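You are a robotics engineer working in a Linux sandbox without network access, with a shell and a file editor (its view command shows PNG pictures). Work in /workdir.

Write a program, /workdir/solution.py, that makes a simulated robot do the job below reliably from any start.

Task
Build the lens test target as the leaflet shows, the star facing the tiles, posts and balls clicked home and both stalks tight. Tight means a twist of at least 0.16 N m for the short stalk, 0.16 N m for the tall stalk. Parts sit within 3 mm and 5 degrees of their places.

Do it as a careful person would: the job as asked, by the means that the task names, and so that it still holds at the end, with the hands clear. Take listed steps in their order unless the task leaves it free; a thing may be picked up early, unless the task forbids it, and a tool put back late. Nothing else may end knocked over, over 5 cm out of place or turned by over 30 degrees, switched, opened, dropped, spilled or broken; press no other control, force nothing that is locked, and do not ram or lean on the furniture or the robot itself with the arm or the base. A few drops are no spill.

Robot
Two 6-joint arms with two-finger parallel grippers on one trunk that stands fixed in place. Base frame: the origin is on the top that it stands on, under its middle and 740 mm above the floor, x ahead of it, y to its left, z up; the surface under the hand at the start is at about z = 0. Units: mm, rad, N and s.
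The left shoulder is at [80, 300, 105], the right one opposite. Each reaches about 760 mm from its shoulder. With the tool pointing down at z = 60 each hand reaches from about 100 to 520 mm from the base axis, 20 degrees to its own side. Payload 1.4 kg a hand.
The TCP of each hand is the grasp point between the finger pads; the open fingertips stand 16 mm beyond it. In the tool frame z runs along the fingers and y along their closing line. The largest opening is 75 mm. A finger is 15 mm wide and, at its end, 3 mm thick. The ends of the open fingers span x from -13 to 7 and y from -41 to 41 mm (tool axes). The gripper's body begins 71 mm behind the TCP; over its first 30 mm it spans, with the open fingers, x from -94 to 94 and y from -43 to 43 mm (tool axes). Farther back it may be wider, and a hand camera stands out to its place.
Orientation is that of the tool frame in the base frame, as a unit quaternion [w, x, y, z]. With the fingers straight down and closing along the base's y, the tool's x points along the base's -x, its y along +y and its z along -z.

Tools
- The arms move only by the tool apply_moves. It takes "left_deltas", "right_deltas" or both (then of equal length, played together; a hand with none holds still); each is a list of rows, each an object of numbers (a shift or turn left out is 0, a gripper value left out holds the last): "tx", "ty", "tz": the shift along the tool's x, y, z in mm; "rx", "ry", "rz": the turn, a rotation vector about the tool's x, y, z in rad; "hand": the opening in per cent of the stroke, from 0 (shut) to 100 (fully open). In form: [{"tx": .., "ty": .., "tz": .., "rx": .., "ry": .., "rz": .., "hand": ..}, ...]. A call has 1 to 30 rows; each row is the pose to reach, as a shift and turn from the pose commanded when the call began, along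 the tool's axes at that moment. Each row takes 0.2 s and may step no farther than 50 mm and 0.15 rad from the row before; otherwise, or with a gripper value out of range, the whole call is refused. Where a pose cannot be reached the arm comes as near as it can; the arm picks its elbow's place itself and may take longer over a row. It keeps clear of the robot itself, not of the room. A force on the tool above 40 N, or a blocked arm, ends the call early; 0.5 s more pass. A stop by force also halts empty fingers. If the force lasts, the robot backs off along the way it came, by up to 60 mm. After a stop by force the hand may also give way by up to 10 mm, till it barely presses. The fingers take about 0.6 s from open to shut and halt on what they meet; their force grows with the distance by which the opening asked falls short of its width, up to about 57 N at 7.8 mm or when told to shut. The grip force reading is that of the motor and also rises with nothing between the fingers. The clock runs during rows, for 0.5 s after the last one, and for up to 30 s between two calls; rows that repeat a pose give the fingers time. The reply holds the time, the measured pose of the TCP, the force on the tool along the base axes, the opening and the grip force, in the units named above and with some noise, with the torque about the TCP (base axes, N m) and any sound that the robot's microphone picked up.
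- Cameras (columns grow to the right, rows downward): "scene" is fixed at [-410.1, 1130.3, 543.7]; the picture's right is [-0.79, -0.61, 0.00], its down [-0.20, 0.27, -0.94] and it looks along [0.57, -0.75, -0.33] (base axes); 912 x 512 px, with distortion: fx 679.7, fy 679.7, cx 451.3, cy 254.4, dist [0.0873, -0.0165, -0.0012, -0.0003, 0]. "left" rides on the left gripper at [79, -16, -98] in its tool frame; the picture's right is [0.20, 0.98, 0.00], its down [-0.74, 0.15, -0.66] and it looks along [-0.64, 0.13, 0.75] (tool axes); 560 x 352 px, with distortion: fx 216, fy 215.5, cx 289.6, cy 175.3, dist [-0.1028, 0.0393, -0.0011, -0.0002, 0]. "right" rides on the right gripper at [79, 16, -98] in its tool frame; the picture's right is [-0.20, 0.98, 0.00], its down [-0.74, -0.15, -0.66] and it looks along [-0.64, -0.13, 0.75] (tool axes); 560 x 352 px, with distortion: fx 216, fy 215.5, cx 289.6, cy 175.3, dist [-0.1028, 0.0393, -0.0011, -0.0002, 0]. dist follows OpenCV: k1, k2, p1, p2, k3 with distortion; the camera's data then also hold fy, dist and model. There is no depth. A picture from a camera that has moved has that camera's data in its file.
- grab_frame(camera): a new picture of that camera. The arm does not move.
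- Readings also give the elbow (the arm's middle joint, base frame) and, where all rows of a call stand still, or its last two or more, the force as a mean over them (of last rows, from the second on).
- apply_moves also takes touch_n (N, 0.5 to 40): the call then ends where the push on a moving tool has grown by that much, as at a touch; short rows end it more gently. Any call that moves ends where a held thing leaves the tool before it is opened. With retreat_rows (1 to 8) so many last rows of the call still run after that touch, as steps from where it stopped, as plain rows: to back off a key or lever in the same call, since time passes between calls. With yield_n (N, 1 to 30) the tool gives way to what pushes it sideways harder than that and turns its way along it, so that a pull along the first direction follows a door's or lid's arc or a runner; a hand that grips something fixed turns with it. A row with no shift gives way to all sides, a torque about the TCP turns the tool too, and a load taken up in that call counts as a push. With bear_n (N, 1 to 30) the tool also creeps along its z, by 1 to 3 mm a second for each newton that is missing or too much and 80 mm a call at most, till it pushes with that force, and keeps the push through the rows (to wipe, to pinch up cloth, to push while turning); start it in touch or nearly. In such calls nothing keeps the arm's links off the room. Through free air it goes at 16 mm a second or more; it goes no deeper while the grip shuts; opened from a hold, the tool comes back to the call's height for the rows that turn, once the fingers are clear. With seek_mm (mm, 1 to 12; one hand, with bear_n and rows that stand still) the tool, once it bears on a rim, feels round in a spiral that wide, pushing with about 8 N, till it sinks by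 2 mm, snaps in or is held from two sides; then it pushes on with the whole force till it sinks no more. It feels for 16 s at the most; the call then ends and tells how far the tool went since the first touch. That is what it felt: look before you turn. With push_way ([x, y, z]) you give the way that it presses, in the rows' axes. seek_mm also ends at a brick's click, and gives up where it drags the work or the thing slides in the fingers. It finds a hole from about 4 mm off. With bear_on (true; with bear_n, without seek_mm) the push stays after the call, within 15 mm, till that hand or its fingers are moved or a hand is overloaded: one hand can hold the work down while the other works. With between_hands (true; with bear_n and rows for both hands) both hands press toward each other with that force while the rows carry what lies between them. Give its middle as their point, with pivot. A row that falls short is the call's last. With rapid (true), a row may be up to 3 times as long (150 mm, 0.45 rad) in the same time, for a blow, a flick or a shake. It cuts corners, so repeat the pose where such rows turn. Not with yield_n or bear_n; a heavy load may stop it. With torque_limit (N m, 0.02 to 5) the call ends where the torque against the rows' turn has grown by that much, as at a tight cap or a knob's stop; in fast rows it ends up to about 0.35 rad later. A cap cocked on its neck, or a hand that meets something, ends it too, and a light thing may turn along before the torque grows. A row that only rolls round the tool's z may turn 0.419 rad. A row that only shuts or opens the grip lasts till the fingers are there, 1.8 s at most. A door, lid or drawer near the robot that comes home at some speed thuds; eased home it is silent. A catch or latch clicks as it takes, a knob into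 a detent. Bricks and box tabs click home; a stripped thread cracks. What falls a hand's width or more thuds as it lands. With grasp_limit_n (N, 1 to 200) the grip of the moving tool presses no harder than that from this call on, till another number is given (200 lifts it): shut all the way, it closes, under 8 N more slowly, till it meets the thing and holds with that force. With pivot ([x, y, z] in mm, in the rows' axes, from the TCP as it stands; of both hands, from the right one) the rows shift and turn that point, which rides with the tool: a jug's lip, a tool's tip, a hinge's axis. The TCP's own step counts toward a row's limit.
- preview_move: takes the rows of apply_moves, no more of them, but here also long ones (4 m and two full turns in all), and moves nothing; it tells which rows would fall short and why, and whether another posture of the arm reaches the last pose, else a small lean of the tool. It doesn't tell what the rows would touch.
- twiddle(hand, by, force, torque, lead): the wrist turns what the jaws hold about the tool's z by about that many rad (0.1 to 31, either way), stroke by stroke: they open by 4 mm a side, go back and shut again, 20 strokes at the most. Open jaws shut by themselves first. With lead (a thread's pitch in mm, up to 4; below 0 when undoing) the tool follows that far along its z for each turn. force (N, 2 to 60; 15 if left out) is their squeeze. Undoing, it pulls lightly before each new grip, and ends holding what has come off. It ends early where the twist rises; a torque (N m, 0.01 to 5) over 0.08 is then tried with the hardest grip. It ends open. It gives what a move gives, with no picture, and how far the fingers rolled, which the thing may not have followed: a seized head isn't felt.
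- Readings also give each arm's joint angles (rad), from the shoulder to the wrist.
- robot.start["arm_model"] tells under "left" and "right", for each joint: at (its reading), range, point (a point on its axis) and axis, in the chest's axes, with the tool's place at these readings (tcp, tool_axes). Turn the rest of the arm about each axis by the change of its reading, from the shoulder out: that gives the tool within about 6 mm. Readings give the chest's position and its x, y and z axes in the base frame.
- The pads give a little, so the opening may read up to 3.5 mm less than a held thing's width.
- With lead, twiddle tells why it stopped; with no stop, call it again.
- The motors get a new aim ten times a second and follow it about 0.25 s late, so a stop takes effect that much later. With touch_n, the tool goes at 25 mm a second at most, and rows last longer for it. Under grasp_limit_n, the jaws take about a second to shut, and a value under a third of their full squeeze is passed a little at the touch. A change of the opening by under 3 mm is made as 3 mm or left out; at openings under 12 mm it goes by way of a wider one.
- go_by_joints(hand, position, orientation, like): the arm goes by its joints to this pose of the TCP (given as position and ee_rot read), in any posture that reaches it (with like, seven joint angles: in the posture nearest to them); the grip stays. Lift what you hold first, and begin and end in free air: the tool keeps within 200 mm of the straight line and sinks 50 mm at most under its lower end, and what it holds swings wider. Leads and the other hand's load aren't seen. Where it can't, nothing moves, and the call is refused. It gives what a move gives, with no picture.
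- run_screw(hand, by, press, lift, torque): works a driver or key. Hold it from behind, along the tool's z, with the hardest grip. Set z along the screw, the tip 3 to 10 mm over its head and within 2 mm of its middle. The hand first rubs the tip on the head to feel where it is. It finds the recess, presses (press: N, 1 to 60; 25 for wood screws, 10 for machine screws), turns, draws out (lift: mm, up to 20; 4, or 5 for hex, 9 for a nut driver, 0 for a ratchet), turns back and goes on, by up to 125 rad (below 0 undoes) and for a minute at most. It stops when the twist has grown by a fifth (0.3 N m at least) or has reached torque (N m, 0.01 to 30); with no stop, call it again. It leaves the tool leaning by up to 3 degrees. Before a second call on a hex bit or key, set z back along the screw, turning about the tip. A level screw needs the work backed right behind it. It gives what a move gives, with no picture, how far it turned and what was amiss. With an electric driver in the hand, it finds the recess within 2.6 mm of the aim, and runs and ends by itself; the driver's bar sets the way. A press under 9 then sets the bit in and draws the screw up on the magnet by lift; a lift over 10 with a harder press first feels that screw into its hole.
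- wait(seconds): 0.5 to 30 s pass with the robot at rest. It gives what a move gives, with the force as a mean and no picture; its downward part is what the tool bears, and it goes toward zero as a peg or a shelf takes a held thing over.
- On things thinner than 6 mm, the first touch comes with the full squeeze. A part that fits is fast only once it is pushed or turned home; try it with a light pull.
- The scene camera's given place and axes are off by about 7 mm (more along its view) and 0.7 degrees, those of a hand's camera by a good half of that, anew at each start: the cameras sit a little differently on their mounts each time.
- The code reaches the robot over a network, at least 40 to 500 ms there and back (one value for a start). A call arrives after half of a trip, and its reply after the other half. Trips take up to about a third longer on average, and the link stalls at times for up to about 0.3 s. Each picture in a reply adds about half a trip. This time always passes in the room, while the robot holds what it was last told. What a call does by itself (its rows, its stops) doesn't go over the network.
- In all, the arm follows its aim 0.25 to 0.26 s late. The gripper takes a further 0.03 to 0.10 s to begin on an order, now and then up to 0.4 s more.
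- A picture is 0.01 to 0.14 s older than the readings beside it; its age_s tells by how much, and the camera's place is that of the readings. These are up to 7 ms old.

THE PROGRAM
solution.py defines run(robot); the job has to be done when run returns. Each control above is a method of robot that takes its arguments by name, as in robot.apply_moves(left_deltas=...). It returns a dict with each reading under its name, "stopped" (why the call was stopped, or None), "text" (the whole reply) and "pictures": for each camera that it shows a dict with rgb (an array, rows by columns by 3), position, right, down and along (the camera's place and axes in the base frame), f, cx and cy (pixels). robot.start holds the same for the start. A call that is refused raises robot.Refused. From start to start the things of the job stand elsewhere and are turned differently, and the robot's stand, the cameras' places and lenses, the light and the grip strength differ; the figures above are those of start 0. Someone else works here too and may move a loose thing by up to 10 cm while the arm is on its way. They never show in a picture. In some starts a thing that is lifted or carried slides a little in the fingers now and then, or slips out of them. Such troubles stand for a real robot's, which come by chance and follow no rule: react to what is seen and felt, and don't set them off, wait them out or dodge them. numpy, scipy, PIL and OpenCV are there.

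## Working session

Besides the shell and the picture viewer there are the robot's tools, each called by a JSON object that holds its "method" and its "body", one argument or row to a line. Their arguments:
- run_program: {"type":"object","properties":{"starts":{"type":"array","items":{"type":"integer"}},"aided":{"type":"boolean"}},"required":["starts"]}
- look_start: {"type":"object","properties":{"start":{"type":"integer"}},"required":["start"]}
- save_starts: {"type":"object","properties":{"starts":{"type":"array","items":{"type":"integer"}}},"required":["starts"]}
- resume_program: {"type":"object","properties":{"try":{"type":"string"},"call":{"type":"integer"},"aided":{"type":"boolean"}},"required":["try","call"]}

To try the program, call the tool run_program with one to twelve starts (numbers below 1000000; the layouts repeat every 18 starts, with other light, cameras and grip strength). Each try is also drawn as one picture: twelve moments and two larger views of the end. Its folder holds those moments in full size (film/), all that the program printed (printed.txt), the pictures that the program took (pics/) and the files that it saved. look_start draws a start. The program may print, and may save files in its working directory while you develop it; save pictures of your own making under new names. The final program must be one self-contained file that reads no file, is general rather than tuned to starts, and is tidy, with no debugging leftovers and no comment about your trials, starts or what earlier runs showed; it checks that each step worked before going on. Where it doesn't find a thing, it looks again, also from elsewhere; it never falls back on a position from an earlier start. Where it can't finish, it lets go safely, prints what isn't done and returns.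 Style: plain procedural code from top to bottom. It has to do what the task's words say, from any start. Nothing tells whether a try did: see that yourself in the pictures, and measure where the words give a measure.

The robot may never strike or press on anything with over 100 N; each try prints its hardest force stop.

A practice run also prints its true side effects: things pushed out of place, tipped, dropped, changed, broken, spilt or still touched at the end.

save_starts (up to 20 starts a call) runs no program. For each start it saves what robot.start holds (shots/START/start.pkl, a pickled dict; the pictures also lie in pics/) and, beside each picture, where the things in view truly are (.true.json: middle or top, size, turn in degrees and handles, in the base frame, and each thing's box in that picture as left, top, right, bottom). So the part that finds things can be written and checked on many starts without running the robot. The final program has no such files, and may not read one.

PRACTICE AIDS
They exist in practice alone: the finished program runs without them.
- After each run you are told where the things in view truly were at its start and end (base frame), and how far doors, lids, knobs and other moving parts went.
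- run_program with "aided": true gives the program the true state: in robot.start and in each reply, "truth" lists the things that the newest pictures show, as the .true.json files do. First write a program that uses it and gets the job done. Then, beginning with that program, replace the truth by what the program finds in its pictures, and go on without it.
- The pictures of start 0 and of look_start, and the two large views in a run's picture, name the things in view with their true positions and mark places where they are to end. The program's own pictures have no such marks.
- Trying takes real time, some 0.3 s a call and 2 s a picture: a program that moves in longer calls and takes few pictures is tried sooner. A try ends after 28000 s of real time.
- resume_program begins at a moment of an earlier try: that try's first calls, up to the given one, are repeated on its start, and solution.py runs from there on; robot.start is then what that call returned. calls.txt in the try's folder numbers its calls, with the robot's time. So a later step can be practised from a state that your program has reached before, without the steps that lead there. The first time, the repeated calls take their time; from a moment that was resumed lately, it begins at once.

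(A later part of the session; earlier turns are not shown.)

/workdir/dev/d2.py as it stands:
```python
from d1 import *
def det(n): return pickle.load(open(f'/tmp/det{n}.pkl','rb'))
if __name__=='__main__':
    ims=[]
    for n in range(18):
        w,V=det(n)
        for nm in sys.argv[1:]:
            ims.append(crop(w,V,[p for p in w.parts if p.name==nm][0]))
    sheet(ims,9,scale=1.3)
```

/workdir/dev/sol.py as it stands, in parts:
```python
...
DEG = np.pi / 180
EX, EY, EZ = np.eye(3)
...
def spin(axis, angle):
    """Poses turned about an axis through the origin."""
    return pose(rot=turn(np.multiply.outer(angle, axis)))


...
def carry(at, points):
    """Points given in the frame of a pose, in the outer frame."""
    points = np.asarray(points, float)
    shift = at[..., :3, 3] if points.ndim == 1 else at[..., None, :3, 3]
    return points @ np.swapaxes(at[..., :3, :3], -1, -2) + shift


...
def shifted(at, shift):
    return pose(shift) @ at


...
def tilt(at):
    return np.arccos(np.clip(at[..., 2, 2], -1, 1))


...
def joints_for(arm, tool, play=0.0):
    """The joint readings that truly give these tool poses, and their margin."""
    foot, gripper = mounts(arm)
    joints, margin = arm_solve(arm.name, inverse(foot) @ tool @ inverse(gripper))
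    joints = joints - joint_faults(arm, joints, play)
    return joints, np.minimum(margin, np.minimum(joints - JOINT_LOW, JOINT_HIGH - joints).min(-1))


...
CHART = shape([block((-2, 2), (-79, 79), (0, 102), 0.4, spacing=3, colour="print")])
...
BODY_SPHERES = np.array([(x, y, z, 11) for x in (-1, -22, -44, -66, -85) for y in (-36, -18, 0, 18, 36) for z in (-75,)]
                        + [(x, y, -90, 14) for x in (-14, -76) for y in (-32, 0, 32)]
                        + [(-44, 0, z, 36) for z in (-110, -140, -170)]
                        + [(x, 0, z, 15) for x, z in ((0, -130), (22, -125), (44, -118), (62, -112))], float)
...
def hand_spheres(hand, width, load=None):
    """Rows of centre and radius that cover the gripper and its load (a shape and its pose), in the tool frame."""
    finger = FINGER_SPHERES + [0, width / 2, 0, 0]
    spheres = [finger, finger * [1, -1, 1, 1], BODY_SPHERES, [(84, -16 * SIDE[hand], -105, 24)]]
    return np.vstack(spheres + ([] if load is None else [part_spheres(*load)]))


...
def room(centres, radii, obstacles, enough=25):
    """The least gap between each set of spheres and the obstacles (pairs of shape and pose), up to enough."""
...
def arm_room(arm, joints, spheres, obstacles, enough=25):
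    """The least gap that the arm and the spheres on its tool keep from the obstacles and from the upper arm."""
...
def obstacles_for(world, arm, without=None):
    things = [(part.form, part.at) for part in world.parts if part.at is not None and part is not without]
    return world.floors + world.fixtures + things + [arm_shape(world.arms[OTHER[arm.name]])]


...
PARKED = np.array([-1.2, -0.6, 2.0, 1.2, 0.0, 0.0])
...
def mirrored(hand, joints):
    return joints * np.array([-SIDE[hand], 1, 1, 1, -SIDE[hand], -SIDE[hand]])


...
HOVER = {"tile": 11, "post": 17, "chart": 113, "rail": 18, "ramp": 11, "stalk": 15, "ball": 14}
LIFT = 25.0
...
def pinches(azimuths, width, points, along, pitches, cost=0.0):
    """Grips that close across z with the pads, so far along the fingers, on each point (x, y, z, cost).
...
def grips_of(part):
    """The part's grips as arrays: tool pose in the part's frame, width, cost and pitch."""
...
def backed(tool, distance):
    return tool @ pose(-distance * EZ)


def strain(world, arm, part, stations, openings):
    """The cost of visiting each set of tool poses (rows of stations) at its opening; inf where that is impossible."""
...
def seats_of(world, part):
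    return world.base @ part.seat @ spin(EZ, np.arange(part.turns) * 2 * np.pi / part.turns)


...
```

```bash
cd /workdir/dev; cat > p1.py <<'E'
from d2 import *
def why(w,a,p,st,op):
    j,m=joints_for(a,st);m=m.min(1);ok=m>.04
    if not ok.any(): return 'ik%.2f'%m.max()
    sp=hand_spheres(a.name,op);st=st[ok][:150];j=j[ok][:150]
    low=room(carry(st,sp[:,:3]),sp[:,3],w.floors,4).min(1);side=arm_room(a,j,sp,obstacles_for(w,a,p)[4:],12).min(1)
    k=np.minimum(low+.7,side).argmax()
    return 'ok%d/%d'%(((low>.3)&(side>1)).sum(),ok.sum())+('' if low[k]>.3 and side[k]>1 else '(l%.0f s%.0f)'%(low[k],side[k]))
nm=sys.argv[1]
for n in map(int,sys.argv[2:]):
    w,V=det(n)
    for a in w.arms.values(): a.joints=mirrored(a.name,PARKED)
    for p in w.parts:
        if p.name==nm: break
        p.at=w.base@p.seat
    g=grips_of(p);out=[]
    for a in w.arms.values():
        T=p.at@g.at;out.append(a.name[0]+' pick '+why(w,a,p,np.stack([T,backed(T,15),backed(T,40),shifted(T,LIFT*EZ)],1),g.width[0]+8))
        G=g.at[g.pitch==0] if p.kind=='stalk' else g.at
        T=np.concatenate([s@G for s in seats_of(w,p)[:1 if p.form.round_z else None]]);h=HOVER[p.kind]
        out.append('seat '+why(w,a,p,np.stack([T,shifted(T,h/2*EZ),shifted(T,(h+6)*EZ),backed(T,30)],1),g.width[0]+7))
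    print(nm,n,w.base[:2,3].round(),carry(p.at,p.form.centre).round(),round(tilt(p.at)/DEG),' '.join(out))
E
python3 p1.py "star chart" 0 1 2 8 10 13 15; python3 p1.py rail 1 2 4 9 12 16; python3 p1.py "tall stalk" 0 1 3 5 7 8 12 14 16; python3 p1.py "short stalk" 0 6 7 10 11 17;  python3 p1.py ramp 5 13 14; python3 p1.py "yellow tile" 8 15; python3 p1.py "grey ball" 1 12; python3 p1.py "mirror ball" 7 15
```

```text
star chart 0 [373. 130.] [ 472. -139.   63.] 3 l pick ok1/11 seat ok0/1(l4 s-12) r pick ok70/70 seat ok0/2(l4 s-6)
star chart 1 [371. -15.] [ 474. -287.   60.] 4 l pick ok0/2(l-12 s-23) seat ok2/11 r pick ok63/63 seat ok2/16
star chart 2 [ 386. -265.] [ 492. -534.   58.] 4 l pick ik-0.12 seat ik-0.12 r pick ok30/59 seat ik-0.55
star chart 8 [336. -22.] [ 432. -291.   63.] 4 l pick ok0/2(l-7 s-22) seat ok6/13 r pick ok75/75 seat ok6/22
star chart 10 [383. -75.] [ 487. -345.   55.] 5 l pick ik-0.12 seat ok0/4(l4 s-2) r pick ok53/53 seat ok2/11
star chart 13 [370.  18.] [ 475. -255.   59.] 4 l pick ok0/2(l-12 s-23) seat ok2/13 r pick ok80/80 seat ok2/10
star chart 15 [376.  87.] [ 480. -181.   65.] 6 l pick ok0/8(l4 s-6) seat ok2/13 r pick ok76/76 seat ok0/3(l4 s-5)
rail 1 [371. -15.] [211. -96.  14.] 1 l pick ok19/45 seat ok40/44 r pick ok37/77 seat ok52/56
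rail 2 [ 386. -265.] [ 190. -277.   13.] 7 l pick ok8/21 seat ik-0.12 r pick ok58/94 seat ik-0.14
rail 4 [371. -24.] [116.  21.   7.] 0 l pick ok39/55 seat ok34/38 r pick ok35/54 seat ok52/56
rail 9 [380.  31.] [124.  64.   7.] 0 l pick ok39/58 seat ok50/54 r pick ok31/50 seat ok24/26
rail 12 [377.  30.] [193. -23.  15.] 0 l pick ok35/54 seat ok56/60 r pick ok37/56 seat ok26/30
rail 16 [379. -68.] [249. -77.  14.] 0 l pick ok19/45 seat ok18/18 r pick ok33/66 seat ok64/68
tall stalk 0 [373. 130.] [ 318. -144.   18.] 96 l pick ik-0.22 seat ok44/64 r pick ok9/31 seat ik-0.13
tall stalk 1 [371. -15.] [ 310. -330.   16.] 95 l pick ok0/8(l-14 s-9) seat ok44/64 r pick ok4/47 seat ik-0.20
tall stalk 3 [375. 135.] [ 322. -175.   18.] 96 l pick ok0/50(l-1 s6) seat ok44/64 r pick ok4/35 seat ik-0.13
tall stalk 5 [374.  28.] [ 295. -394.   13.] 90 l pick ok0/59(l-20 s-18) seat ok44/64 r pick ok1/38 seat ik-0.18
tall stalk 7 [332.  78.] [ 277. -250.   15.] 95 l pick ok0/5(l-5 s12) seat ok44/64 r pick ok1/17 seat ik-0.20
tall stalk 8 [336. -22.] [ 271. -331.   14.] 96 l pick ok0/85(l-6 s-14) seat ok44/64 r pick ok0/56(l-0 s12) seat ik-0.09
tall stalk 12 [377.  30.] [ 340. -211.   18.] 96 l pick ik-0.19 seat ok44/64 r pick ok9/28 seat ik-0.17
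tall stalk 14 [384.  32.] [ 329. -262.   16.] 96 l pick ik-0.07 seat ok44/64 r pick ok2/15 seat ik-0.18
tall stalk 16 [379. -68.] [ 322. -528.    8.] 95 l pick ik-0.12 seat ok26/40 r pick ok2/37 seat ok0/2(l4 s-14)
short stalk 0 [373. 130.] [338. -95.  17.] 101 l pick ik-0.29 seat ok60/68 r pick ok2/38 seat ik-0.15
short stalk 6 [369.  34.] [ 330. -189.   17.] 101 l pick ok0/43(l-3 s-8) seat ok56/64 r pick ok0/8(l-3 s-1) seat ik-0.16
short stalk 7 [332.  78.] [ 267. -124.   16.] 103 l pick ok0/41(l-1 s5) seat ok60/68 r pick ok0/22(l-1 s1) seat ik-0.22
short stalk 10 [383. -75.] [ 335. -259.   18.] 101 l pick ok0/4(l-13 s-6) seat ok60/68 r pick ok2/41 seat ok28/32
short stalk 11 [377. 131.] [ 332. -111.   16.] 102 l pick ok0/54(l-1 s5) seat ok60/68 r pick ok0/34(l-1 s12) seat ik-0.15
short stalk 17 [377.  80.] [ 319. -273.   17.] 101 l pick ok0/2(l-29 s-16) seat ok56/64 r pick ok0/37(l0 s12) seat ik-0.17
ramp 5 [374.  28.] [ 335. -326.   44.] 1 l pick ik-0.12 seat ok11/13 r pick ok13/15 seat ok11/15
ramp 13 [370.  18.] [ 344. -343.   41.] 1 l pick ok0/1(l-4 s-10) seat ok8/10 r pick ok12/22 seat ok11/15
ramp 14 [384.  32.] [ 348. -366.   43.] 3 l pick ik-0.12 seat ok9/11 r pick ok14/15 seat ok11/15
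yellow tile 8 [336. -22.] [141. 304.  11.] 22 l pick ok0/20(l2 s-32) seat ok16/76 r pick ok0/4(l-7 s-38) seat ok28/80
yellow tile 15 [376.  87.] [182. 342.  15.] 25 l pick ok0/32(l3 s1) seat ok24/64 r pick ok0/2(l-25 s-44) seat ok8/48
grey ball 1 [371. -15.] [ 164. -276.   17.] 77 l pick ok0/103(l-1 s4) seat ok72/72 r pick ok0/106(l-0 s4) seat ok36/39
grey ball 12 [377.  30.] [ 145. -256.   18.] 77 l pick ok0/111(l3 s-1) seat ok75/75 r pick ok0/120(l-1 s5) seat ok27/29
mirror ball 7 [332.  78.] [  20. -129.   16.] 78 l pick ok0/82(l-7 s4) seat ok102/135 r pick ok0/20(l-1 s6) seat ok24/36
mirror ball 15 [376.  87.] [ 83. -74.  17.] 76 l pick ok0/89(l4 s0) seat ok102/129 r pick ok0/40(l-5 s0) seat ok27/34
```

```bash
cd /workdir/dev; cat > p2.py <<'E'
from d2 import *
G=[g for y in range(-70,71,10) for z in(92,80,65) for g in pinches((90,),4,[(0,y,z,0)],6,range(-80,81,10))]
A=np.array([g[0] for g in G]);desc=[(y,z,p,f) for y in range(-70,71,10) for z in(92,80,65) for p in range(-80,81,10) for f in(0,1)]
keep=room(carry(A,BODY_SPHERES[:,:3]),BODY_SPHERES[:,3],[(CHART,np.eye(4))])>4
A=A[keep];desc=np.array(desc)[keep]
for n in map(int,sys.argv[1:]):
    w,V=det(n)
    for a in w.arms.values(): a.joints=mirrored(a.name,PARKED)
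    for p in w.parts:
        if p.kind=='chart': break
        p.at=w.base@p.seat
    op=np.full(len(A),12.)
    for a in w.arms.values():
        T=p.at@A;pk=strain(w,a,p,np.stack([T,backed(T,15),backed(T,40),shifted(T,LIFT*EZ)],1),op)
        out=[]
        for early,al in((0,0),(20,0),(40,0),(40,5),(40,10)):
            S=w.base@p.seat;T=shifted(S@A,early*EZ);H=shifted(S@spin(EY,-al*DEG)@A,110*EZ);M=shifted(S@spin(EY,-al/3*DEG)@A,80*EZ)
            c=strain(w,a,p,np.stack([T,M,H,backed(T,30)],1),op);k=(c+pk).argmin()
            out.append('e%d a%d: seat %d %.1f both %d %.1f %s'%(early,al,np.isfinite(c).sum(),c.min(),np.isfinite(c+pk).sum(),(c+pk)[k],desc[k] if np.isfinite((c+pk)[k]) else desc[c.argmin()]))
        print(n,w.base[:2,3].round(),a.name[0],'pick',np.isfinite(pk).sum(),' | '.join(out))
E
python3 p2.py 0 1 2 10 16 8 13 15
```

```text
0 [373. 130.] l pick 3 e0 a0: seat 1 2.6 both 0 inf [-10  80  60   1] | e20 a0: seat 3 1.4 both 0 inf [-10  80  60   1] | e40 a0: seat 3 1.4 both 0 inf [-10  80  60   1] | e40 a5: seat 34 0.1 both 0 inf [-10  65  50   1] | e40 a10: seat 56 0.1 both 0 inf [-10  65  50   1]
0 [373. 130.] r pick 443 e0 a0: seat 0 inf both 0 inf [-70  92 -80   0] | e20 a0: seat 16 0.4 both 6 2.2 [-10  92 -70   0] | e40 a0: seat 37 0.2 both 13 1.9 [-30  65 -60   0] | e40 a5: seat 46 0.1 both 22 1.0 [-40  80 -60   0] | e40 a10: seat 56 0.0 both 32 0.6 [-40  80 -60   0]
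1 [371. -15.] l pick 0 e0 a0: seat 10 0.3 both 0 inf [-10  92  60   1] | e20 a0: seat 36 0.1 both 0 inf [ 0 80 60  1] | e40 a0: seat 75 0.1 both 0 inf [ 0 80 60  1] | e40 a5: seat 105 0.0 both 0 inf [30 65 50  1] | e40 a10: seat 117 0.0 both 0 inf [10 65 50  1]
1 [371. -15.] r pick 406 e0 a0: seat 7 0.8 both 0 inf [ 10  92 -60   0] | e20 a0: seat 30 0.3 both 0 inf [-10  80 -60   0] | e40 a0: seat 67 0.3 both 0 inf [-20  80 -60   0] | e40 a5: seat 106 0.2 both 3 3.6 [  0  80 -30   1] | e40 a10: seat 125 0.0 both 5 3.2 [ 10  65 -40   0]
2 [ 386. -265.] l pick 0 e0 a0: seat 0 inf both 0 inf [-70  92 -80   0] | e20 a0: seat 1 4.3 both 0 inf [50 92 80  1] | e40 a0: seat 7 1.7 both 0 inf [60 92 80  1] | e40 a5: seat 11 1.6 both 0 inf [70 92 80  1] | e40 a10: seat 15 0.9 both 0 inf [70 92 80  1]
2 [ 386. -265.] r pick 154 e0 a0: seat 0 inf both 0 inf [-70  92 -80   0] | e20 a0: seat 0 inf both 0 inf [-70  92 -80   0] | e40 a0: seat 0 inf both 0 inf [-70  92 -80   0] | e40 a5: seat 0 inf both 0 inf [-70  92 -80   0] | e40 a10: seat 0 inf both 0 inf [-70  92 -80   0]
10 [383. -75.] l pick 0 e0 a0: seat 2 3.2 both 0 inf [-10  80  60   1] | e20 a0: seat 23 0.4 both 0 inf [ 0 92 70  1] | e40 a0: seat 44 0.3 both 0 inf [ 0 92 70  1] | e40 a5: seat 56 0.1 both 0 inf [40 80 60  1] | e40 a10: seat 69 0.0 both 0 inf [20 80 60  1]
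10 [383. -75.] r pick 349 e0 a0: seat 7 1.0 both 0 inf [ 10  92 -60   0] | e20 a0: seat 18 0.5 both 0 inf [  0  80 -60   0] | e40 a0: seat 29 0.5 both 0 inf [  0  80 -60   0] | e40 a5: seat 79 0.2 both 0 inf [-20  65 -50   0] | e40 a10: seat 93 0.0 both 0 inf [-10  65 -50   0]
16 [379. -68.] l pick 0 e0 a0: seat 3 2.8 both 0 inf [-10  80  60   1] | e20 a0: seat 24 0.3 both 0 inf [ 0 92 70  1] | e40 a0: seat 45 0.3 both 0 inf [ 0 92 70  1] | e40 a5: seat 60 0.1 both 0 inf [40 80 60  1] | e40 a10: seat 72 0.0 both 0 inf [10 80 60  1]
16 [379. -68.] r pick 280 e0 a0: seat 8 0.6 both 0 inf [ 10  92 -60   0] | e20 a0: seat 24 0.3 both 0 inf [ 10  80 -60   0] | e40 a0: seat 43 0.3 both 0 inf [ 10  80 -60   0] | e40 a5: seat 101 0.1 both 0 inf [-30  65 -50   0] | e40 a10: seat 125 0.0 both 0 inf [-20  65 -50   0]
8 [336. -22.] l pick 0 e0 a0: seat 19 0.1 both 0 inf [-10  92  60   1] | e20 a0: seat 50 0.0 both 0 inf [ 0 80 60  1] | e40 a0: seat 85 0.0 both 0 inf [30 65 50  1] | e40 a5: seat 111 0.0 both 0 inf [ 0 65 50  1] | e40 a10: seat 127 0.0 both 0 inf [ 0 92 50  1]
8 [336. -22.] r pick 471 e0 a0: seat 20 0.2 both 2 3.1 [  0  65 -40   0] | e20 a0: seat 50 0.0 both 2 2.8 [ 10  65 -40   0] | e40 a0: seat 100 0.0 both 5 2.8 [ 10  65 -40   0] | e40 a5: seat 141 0.0 both 13 1.9 [ 10  65 -40   0] | e40 a10: seat 160 0.0 both 27 1.3 [ 20  65 -30   0]
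13 [370.  18.] l pick 0 e0 a0: seat 8 0.6 both 0 inf [-10  92  60   1] | e20 a0: seat 31 0.2 both 0 inf [10 80 60  1] | e40 a0: seat 66 0.2 both 0 inf [10 80 60  1] | e40 a5: seat 106 0.1 both 0 inf [30 65 50  1] | e40 a10: seat 121 0.0 both 0 inf [30 65 50  1]
13 [370.  18.] r pick 487 e0 a0: seat 9 0.5 both 2 3.6 [ 10  65 -50   0] | e20 a0: seat 34 0.1 both 2 2.5 [ 10  65 -50   0] | e40 a0: seat 72 0.1 both 2 2.4 [ 10  65 -50   0] | e40 a5: seat 98 0.1 both 10 1.3 [ 10  65 -50   0] | e40 a10: seat 113 0.0 both 18 1.1 [ 10  65 -50   0]
15 [376.  87.] l pick 1 e0 a0: seat 9 0.5 both 0 inf [-10  92  60   1] | e20 a0: seat 24 0.4 both 0 inf [-10  80  60   1] | e40 a0: seat 38 0.4 both 0 inf [-10  80  60   1] | e40 a5: seat 99 0.0 both 0 inf [20 65 50  1] | e40 a10: seat 127 0.0 both 0 inf [ 0 65 50  1]
15 [376.  87.] r pick 475 e0 a0: seat 1 4.8 both 1 6.8 [-20  92 -60   0] | e20 a0: seat 22 0.3 both 5 2.2 [-10  80 -60   0] | e40 a0: seat 43 0.3 both 7 2.0 [-30  65 -60   0] | e40 a5: seat 55 0.1 both 16 1.0 [-10  80 -60   0] | e40 a10: seat 66 0.0 both 25 0.6 [  0  80 -60   0]
```

```bash
cd /workdir; ls; ls src dev; wc -l src/*.py; cat src/10_geometry.py src/20_solids.py src/30_shapes.py
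```

```text
dev
pics
runs
shots
solution.py
src
start0
survey.py
dev:
__pycache__
ba.py
build.py
cal0.py
cal1.py
cal2.py
cb.py
col0.py
col1.py
d0.py
d1.py
d2.py
d3.py
d4.py
d5.py
ex.py
fake.py
fing0.py
fing1.py
fing2.py
fix1.py
fs.py
geo.py
intr0.py
kin0.py
matplotlibless.py
mos.py
p0.py
p1.py
p2.py
parts1.py
plate0.py
plate1.py
sol.py
surv0.py
sv.py
t_survey.py
v0.py
viz.py

src:
10_geometry.py
20_solids.py
30_shapes.py
32_parts.py
40_vision.py
50_calibration.py
55_clearance.py
60_motion.py
70_survey.py
72_base.py
74_search.py
76_find.py
80_plan.py
  205 src/10_geometry.py
  127 src/20_solids.py
   34 src/30_shapes.py
   88 src/32_parts.py
  138 src/40_vision.py
   25 src/50_calibration.py
   93 src/55_clearance.py
  104 src/60_motion.py
   64 src/70_survey.py
  133 src/72_base.py
  141 src/74_search.py
   45 src/76_find.py
  129 src/80_plan.py
 1326 total
"""Builds the lens test target: tiles, posts, star chart, rail, ramp, stalks and balls, in the leaflet's order.

Poses are 4x4 matrices, lengths are in mm and angles in rad. The hand cameras fit edge models of the
parts; the target base serves as the gauge against which the soft arms' readings are corrected.
"""
import functools
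import itertools
from types import SimpleNamespace as Record

import cv2
import numpy as np
from scipy.spatial import ConvexHull
from scipy.spatial.transform import Rotation

DEG = np.pi / 180
EX, EY, EZ = np.eye(3)
SIDE = {"left": 1, "right": -1}
OTHER = {"left": "right", "right": "left"}


class Failed(Exception):
    """A step did not work; the text says why."""


# ---------------------------------------------------------------- poses

def unit(v):
    return v / (np.linalg.norm(v, axis=-1, keepdims=True) + 1e-12)


def turn(rotvec):
    """Rotation matrices of rotation vectors."""
    rotvec = np.asarray(rotvec, float)
    return Rotation.from_rotvec(rotvec.reshape(-1, 3)).as_matrix().reshape(rotvec.shape[:-1] + (3, 3))


def pose(place=(0, 0, 0), rot=np.eye(3)):
    place = np.asarray(place, float)
    out = np.zeros(np.broadcast_shapes(place.shape[:-1], rot.shape[:-2]) + (4, 4))
    out[..., :3, :3], out[..., :3, 3], out[..., 3, 3] = rot, place, 1
    return out


def spin(axis, angle):
    """Poses turned about an axis through the origin."""
    return pose(rot=turn(np.multiply.outer(angle, axis)))


def inverse(at):
    rot = np.swapaxes(at[..., :3, :3], -1, -2)
    return pose(-(rot @ at[..., :3, 3:])[..., 0], rot)


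def carry(at, points):
    """Points given in the frame of a pose, in the outer frame."""
    points = np.asarray(points, float)
    shift = at[..., :3, 3] if points.ndim == 1 else at[..., None, :3, 3]
    return points @ np.swapaxes(at[..., :3, :3], -1, -2) + shift


def nudge(at, step):
    """A pose shifted by step[:3] and turned about its own origin by step[3:], both in outer axes."""
    step = np.asarray(step, float)
    return pose(at[..., :3, 3] + step[..., :3], turn(step[..., 3:]) @ at[..., :3, :3])


def gap(goal, at):
    """The step that nudges one pose onto another."""
    rot = goal[..., :3, :3] @ np.swapaxes(at[..., :3, :3], -1, -2)
    rotvec = Rotation.from_matrix(rot.reshape(-1, 3, 3)).as_rotvec().reshape(rot.shape[:-2] + (3,))
    return np.concatenate([goal[..., :3, 3] - at[..., :3, 3], rotvec], -1)


def shifted(at, shift):
    return pose(shift) @ at


def swing(start, end):
    """The smallest rotation that takes one direction to another."""
    axis = np.cross(unit(start), unit(end))
    angle = np.arctan2(np.linalg.norm(axis, axis=-1), (unit(start) * unit(end)).sum(-1))
    return turn(unit(axis) * angle[..., None])


def heading(at):
    return np.arctan2(at[1, 0], at[0, 0])


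def tilt(at):
    return np.arccos(np.clip(at[..., 2, 2], -1, 1))


# ---------------------------------------------------------------- arm kinematics

JOINT_LOW = np.array([-2.58, -1.535, 0.035, -1.535, -1.535, -2.059])
JOINT_HIGH = np.array([2.58, 2.059, 3.054, 1.535, 1.535, 2.059])
WRIST_TO_TCP = np.array([44.0, 0.0, 166.3])
DOWN = np.diag([-1.0, 1.0, -1.0])


def arm_foot(hand):
    return np.array([60.0, 300.0 * SIDE[hand], 0.0])


def arm_chain(hand, joints):
    """Tool pose, and a point and the axis of each joint."""
    yaw, pitch = joints[..., :1], np.cumsum(joints[..., 1:4], -1)[..., None]
    out, across = np.cos(yaw) * EX + np.sin(yaw) * EY, np.cos(yaw) * EY - np.sin(yaw) * EX
    along = np.sin(pitch) * out[..., None, :] + np.cos(pitch) * EZ
    above = np.sin(pitch) * EZ - np.cos(pitch) * out[..., None, :]
    foot = arm_foot(hand) + 105 * EZ + 0 * out
    shoulder = foot + 20 * out
    elbow = shoulder + 264 * along[..., 0, :]
    knuckle = elbow + 245 * along[..., 1, :] + 60 * above[..., 1, :]
    wrist = knuckle + 74 * along[..., 2, :]
    rot = np.stack([above[..., 2, :], across, -along[..., 2, :]], -1)
    rot = rot @ turn(joints[..., 4:5] * EX) @ turn(joints[..., 5:] * EZ) @ DOWN
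    points = np.stack([foot, shoulder, elbow, knuckle, wrist, wrist], -2)
    axes = np.stack([EZ + 0 * out, across, across, across, above[..., 2, :], -rot[..., 2]], -2)
    return pose(wrist + rot @ WRIST_TO_TCP, rot), points, axes


def arm_solve(hand, tool):
    """Joints for tool poses, and how far they keep from their ends (below 0: out of reach)."""
    wrist = carry(tool, -WRIST_TO_TCP) - arm_foot(hand) - 105 * EZ
    yaw = np.arctan2(wrist[..., 1], wrist[..., 0])
    rot = turn(-yaw[..., None] * EZ) @ tool[..., :3, :3] @ DOWN
    pitch = np.arctan2(rot[..., 0, 2], rot[..., 2, 2])
    out = np.hypot(wrist[..., 0], wrist[..., 1]) - 20 + 74 * np.sin(pitch)
    up = wrist[..., 2] + 74 * np.cos(pitch)
    fore = np.hypot(245, 60)
    stretch = (out ** 2 + up ** 2 - 264 ** 2 - fore ** 2) / (2 * 264 * fore)
    bend = np.arccos(np.clip(stretch, -1, 1))
    shoulder = np.arctan2(out, up) - np.arctan2(fore * np.sin(bend), 264 + fore * np.cos(bend))
    elbow = bend + np.arctan2(60, 245)
    joints = np.stack([yaw, shoulder, elbow, (pitch - shoulder - elbow) % (2 * np.pi) - np.pi,
                       np.arcsin(np.clip(-rot[..., 1, 2], -1, 1)), np.arctan2(rot[..., 1, 0], rot[..., 1, 1])], -1)
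    margin = np.minimum(joints - JOINT_LOW, JOINT_HIGH - joints).min(-1)
    return joints, np.minimum(margin, np.minimum(0.4 * (bend - 0.3), 0.5 * (1.35 - np.abs(joints[..., 4]))))


def read_joints(hand, reply):
    angle, side = reply[hand + "_joint angles"], SIDE[hand]
    coarse = np.array([-side * angle[0], angle[1], angle[3], angle[4], side * (angle[5] - np.pi / 2), side * angle[6]])
    tool = arm_chain(hand, coarse)[0]
    tool[:3, 3] = reply[hand + "_position"]
    fine = arm_solve(hand, tool)[0]
    return fine if np.abs(fine - coarse).max() < 0.01 else coarse


# The readings' errors: offset of the arm's foot (6), of the joints (6) and of the gripper (6),
# sag of each joint under its load (6) and play of the first joint (1).
FAULT_SPREAD = np.r_[8, 8, 3, np.array([0.5, 1, 1, 1, 0.8, 0.8, 2, 2, 2.5]) * DEG, 1.5, 1.5, 1.5,
                     np.array([0.4, 0.4, 0.4, 0.01, 0.1, 0.15, 0.6, 0.7, 0.01, 0.12]) * DEG]


def joint_loads(hand, joints):
    """Rough gravity torques on the joints in N m."""
    tool, points, axes = arm_chain(hand, joints)
    centres = np.concatenate([(points[..., 1:4, :] + points[..., 2:5, :]) / 2,
                              carry(tool, [[-44, 0, -160], [-30, 0, -90]])], -2)
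    weights = np.triu(np.ones((6, 5)), -1) * np.array([1.5, 1.0, 0.45, 0.4, 0.7]) * 9.81e-3
    lever = weights @ centres - weights.sum(1)[:, None] * points
    return (np.cross(lever, -EZ) * axes).sum(-1)


def joint_faults(arm, joints, play):
    return arm.fault[6:12] + arm.fault[18:24] * joint_loads(arm.name, joints) + arm.fault[24] * play * np.eye(6)[0]


def mounts(arm):
    """The corrections of the arm's foot (outer frame) and of its gripper (tool frame)."""
    foot = pose(arm_foot(arm.name))
    return nudge(foot, arm.fault[:6]) @ inverse(foot), nudge(np.eye(4), arm.fault[12:18])


def true_tool(arm, joints, play=0.0):
    """Where the tool truly is at these joint readings."""
    foot, gripper = mounts(arm)
    return foot @ arm_chain(arm.name, joints + joint_faults(arm, joints, play))[0] @ gripper


def joints_for(arm, tool, play=0.0):
    """The joint readings that truly give these tool poses, and their margin."""
    foot, gripper = mounts(arm)
    joints, margin = arm_solve(arm.name, inverse(foot) @ tool @ inverse(gripper))
    joints = joints - joint_faults(arm, joints, play)
    return joints, np.minimum(margin, np.minimum(joints - JOINT_LOW, JOINT_HIGH - joints).min(-1))


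def fault_slopes(arm, joints, play, point):
    """How the true pose at a point on the hand changes with each of the faults."""
    tool, points, axes = arm_chain(arm.name, joints + joint_faults(arm, joints, play))

    def hinge(origin, axis):
        return np.hstack([np.cross(axis, point - origin), axis])

    def slide(axis):
        return np.hstack([axis, 0 * axis])

    own, rows = tool[:3, :3].T, hinge(points, axes)
    return np.vstack([slide(np.eye(3)), hinge(arm_foot(arm.name), np.eye(3)), rows, slide(own), hinge(tool[:3, 3], own),
                      rows * joint_loads(arm.name, joints)[:, None], rows[:1] * play]).T


# ---------------------------------------------------------------- solids and their edges

def edge_points(start, end, first, second, sharp, spacing):
    """Rows of point, direction, the two faces' normals and sharpness along an edge."""
    length = np.linalg.norm(end - start)
    count = max(1, int(round(length / spacing)))
    inset = min(0.5, (1.0 + 0.5 * spacing) / length) if count > 1 else 0.5
    points = start + np.linspace(inset, 1 - inset, count)[:, None] * (end - start)
    return np.hstack([points, np.tile(np.r_[unit(np.cross(first, second)), first, second, sharp], (count, 1))])


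def solid(corners, bevel=0.0, spacing=2.5, shade=0, colour=None):
    """A convex solid: the hull of the corners, grown by the bevel's radius.

    Edge points lie spacing apart (None: it has none). shade is 1 where the picture is known to be brighter
    beyond its outline."""
    corners = np.asarray(corners, float)
    hull = ConvexHull(corners)
    planes, face = np.unique(hull.equations.round(5) + 0.0, axis=0, return_inverse=True)
    edges = [np.zeros((0, 13))]
    for i, j in itertools.product(range(len(face)), range(3)) if spacing else ():
        first, second = planes[face[i], :3], planes[face[hull.neighbors[i, j]], :3]
        if face[i] < face[hull.neighbors[i, j]] and first @ second < 0.99999:
            start, end = corners[np.delete(hull.simplices[i], j)]
            edges.append(edge_points(start, end, first, second, first @ second < 0.6, spacing))
    return Record(planes=planes - [0, 0, 0, bevel], edges=np.vstack(edges), bevel=bevel, shade=shade, colour=colour,
                  corners=corners, low=corners.min(0) - bevel, high=corners.max(0) + bevel, ball=False)


def block(x, y, z, bevel=0.0, **more):
    return solid(list(itertools.product(*[(low + bevel, high - bevel) for low, high in (x, y, z)])), bevel, **more)


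def prism(section, half_width, **more):
    """A solid with the same section in x and z all along y."""
    return solid([(x, y, z) for y in (-half_width, half_width) for x, z in section], **more)


def ring(radius, z, centre=(0, 0), count=32):
    angle = np.arange(count) * 2 * np.pi / count
    return np.c_[centre[0] + radius * np.cos(angle), centre[1] + radius * np.sin(angle), np.full(count, z)]


def drum(profile, centre=(0, 0), bevel=0.0, **more):
    """A turned solid about z from pairs of height and radius."""
    heights = np.clip([z for z, _ in profile], profile[0][0] + bevel, profile[-1][0] - bevel)
    count = 32 if profile[0][1] > 5 else 16
    return solid(np.vstack([ring(radius - bevel, z, centre, count) for z, (_, radius) in zip(heights, profile)]), bevel, **more)


def globe(centre, radius, colour=None):
    return Record(planes=None, edges=np.zeros((0, 13)), bevel=radius, shade=0, colour=colour,
                  corners=centre[None], low=centre - radius, high=centre + radius, ball=True)


def rim(corners, depth, spacing=4.0):
    """The edge of a hollow in a top face; the corners run anticlockwise."""
    corners = np.asarray(corners, float)
    edges = [edge_points(a, b, EZ, unit(np.cross(EZ, b - a)), 1, spacing) for a, b in zip(corners, np.roll(corners, -1, 0))]
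    return Record(edges=np.vstack(edges), bevel=0.0, shade=-1, depth=depth)


def oblong(x, y, z, length, width):
    return np.array([[x + i * length / 2, y + j * width / 2, z] for i, j in ((1, -1), (1, 1), (-1, 1), (-1, -1))])


def shape(solids, rims=(), round_z=False, silhouette=False):
    """A rigid thing made of solids. round_z: it looks the same however it is turned about its z.
    silhouette: only its outermost edges show."""
    pieces = list(solids) + list(rims)
    counts = [len(piece.edges) for piece in pieces]
    edges = np.vstack([piece.edges for piece in pieces])
    low, high = np.min([s.low for s in solids], 0), np.max([s.high for s in solids], 0)
    return Record(solids=list(solids), point=edges[:, :3], way=edges[:, 3:6], first=edges[:, 6:9], second=edges[:, 9:12],
                  sharp=edges[:, 12] > 0, bevel=np.repeat([piece.bevel for piece in pieces], counts),
                  shade=np.repeat([piece.shade for piece in pieces], counts),
                  depth=np.repeat([getattr(piece, "depth", 0.0) for piece in pieces], counts),
                  low=low, high=high, centre=(low + high) / 2, radius=np.linalg.norm(high - low) / 2,
                  round_z=round_z, silhouette=silhouette)


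def outline(form, eye, focal):
    """The edges of a shape that face an eye in its own frame: points, directions, shades, and which are its contour."""
    sight = eye - form.point
    distance = np.linalg.norm(sight, axis=1)
    sight = sight / distance[:, None]
    first, second = (form.first * sight).sum(1), (form.second * sight).sum(1)
    contour = (first > 0) != (second > 0)
    keep = contour | ((np.minimum(first, second) > 0.15) & form.sharp)
    wall = second * form.depth * focal / distance
    keep = np.where(form.depth > 0, (first > 0.1) & ((wall < -0.4) | (wall > 1.8)), keep)
    way = (form.way * np.where(first > 0, 1, -1)[:, None])[keep]
    outward = np.where(contour[keep, None], unit(np.cross(way, sight[keep])), unit(form.first + form.second)[keep])
    shade = np.where(contour | (form.depth > 0), form.shade, 0)
    parts = [(form.point[keep] + form.bevel[keep, None] * outward, way, shade[keep], contour[keep])]
    for ball in form.solids:
        if ball.ball:
            sight = eye - ball.corners[0]
            sine = min(ball.bevel / np.linalg.norm(sight), 0.99)
            radial = ring(1, 0, count=56) @ swing(EZ, sight + 1e-6).T
            points = ball.corners[0] + ball.bevel * (radial * np.sqrt(1 - sine ** 2) + unit(sight) * sine)
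            parts.append((points, np.cross(unit(sight), radial), np.zeros(56), np.ones(56, bool)))
    return [np.concatenate(column) for column in zip(*parts)]


def screened(form, eye, points, grow):
    """Which points a shape, grown by so much, hides from an eye; all in the shape's frame."""
    rays = points - eye
    lengths = (rays * rays).sum(1)

    def passes(centre, radius):
        nearest = eye + rays * np.clip(rays @ (centre - eye) / lengths, 0, 1)[:, None]
        return ((nearest - centre) ** 2).sum(1) < radius ** 2

    hidden = np.zeros(len(points), bool)
    near = np.flatnonzero(passes(form.centre, form.radius + abs(grow)))
    for piece in form.solids if len(near) else ():
        if piece.ball:
            hidden |= passes(piece.corners[0], piece.bevel + grow)
            continue
        slope = rays[near] @ piece.planes[:, :3].T
        cut = (grow - piece.planes[:, 3] - piece.planes[:, :3] @ eye) / np.where(np.abs(slope) < 1e-9, 1e-9, slope)
        enter, leave = np.where(slope <= -1e-9, cut, 0).max(1), np.where(slope > -1e-9, cut, 1).min(1)
        hidden[near] |= np.maximum(enter, 0) < np.minimum(leave, 1)
    return hidden




# ---------------------------------------------------------------- the gripper

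def camera_mount(hand):
    side = SIDE[hand]
    along = unit(np.array([-0.643, 0.1335 * side, 0.7542]))
    right = unit(np.cross(along, EZ))
    return pose([78.6, -16.3 * side, -98], np.array([right, np.cross(along, right), along]).T)


BLADE = [(6, -0.2, 15), (6, 2.7, 15), (-7.4, -0.2, 13.9), (-7.4, 2.7, 13.9), (6, -0.2, -11.8), (6, 7.5, -11.8),
         (6, 3.3, -61.9), (6, 7.5, -61.9), (-74.4, 3.7, -61.9), (-74.4, 7.7, -61.9)]
WEDGE = [(6, 7.5, -11.8), (6, 5.5, -11.8), (-14, 1.8, -11.8), (6, 25.2, -54.1), (-50, 24.2, -54.1)]


@functools.lru_cache(maxsize=None)
def fingers_at(hand, tenths):
    solids = [block((-85, -5), (-45, 45), (-90, -70), spacing=None)]
    for side in (1, -1):
        carriage = side == SIDE[hand]
        z, y = (-64, 22.5) if carriage else (-61.9, 25.1)
        pieces = [BLADE, WEDGE + [(6, y, z), (6, 4.3, z), (-62, 3.8, z), (-62, 25.1, z)]]
        if carriage:
            pieces.append(list(itertools.product((6.5, -40), (-35.4, y), (z, -70))))
        solids += [solid((np.array(corners) + tenths / 20 * EY) * [1, side, 1], shade=1) for corners in pieces]
    for piece in solids:
        piece.edges[:, 12] = 0
    return shape(solids, silhouette=True)


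def fingers(hand, width):
    """The fingers' shape in the tool frame at an opening."""
    return fingers_at(hand, round(10 * width))
```

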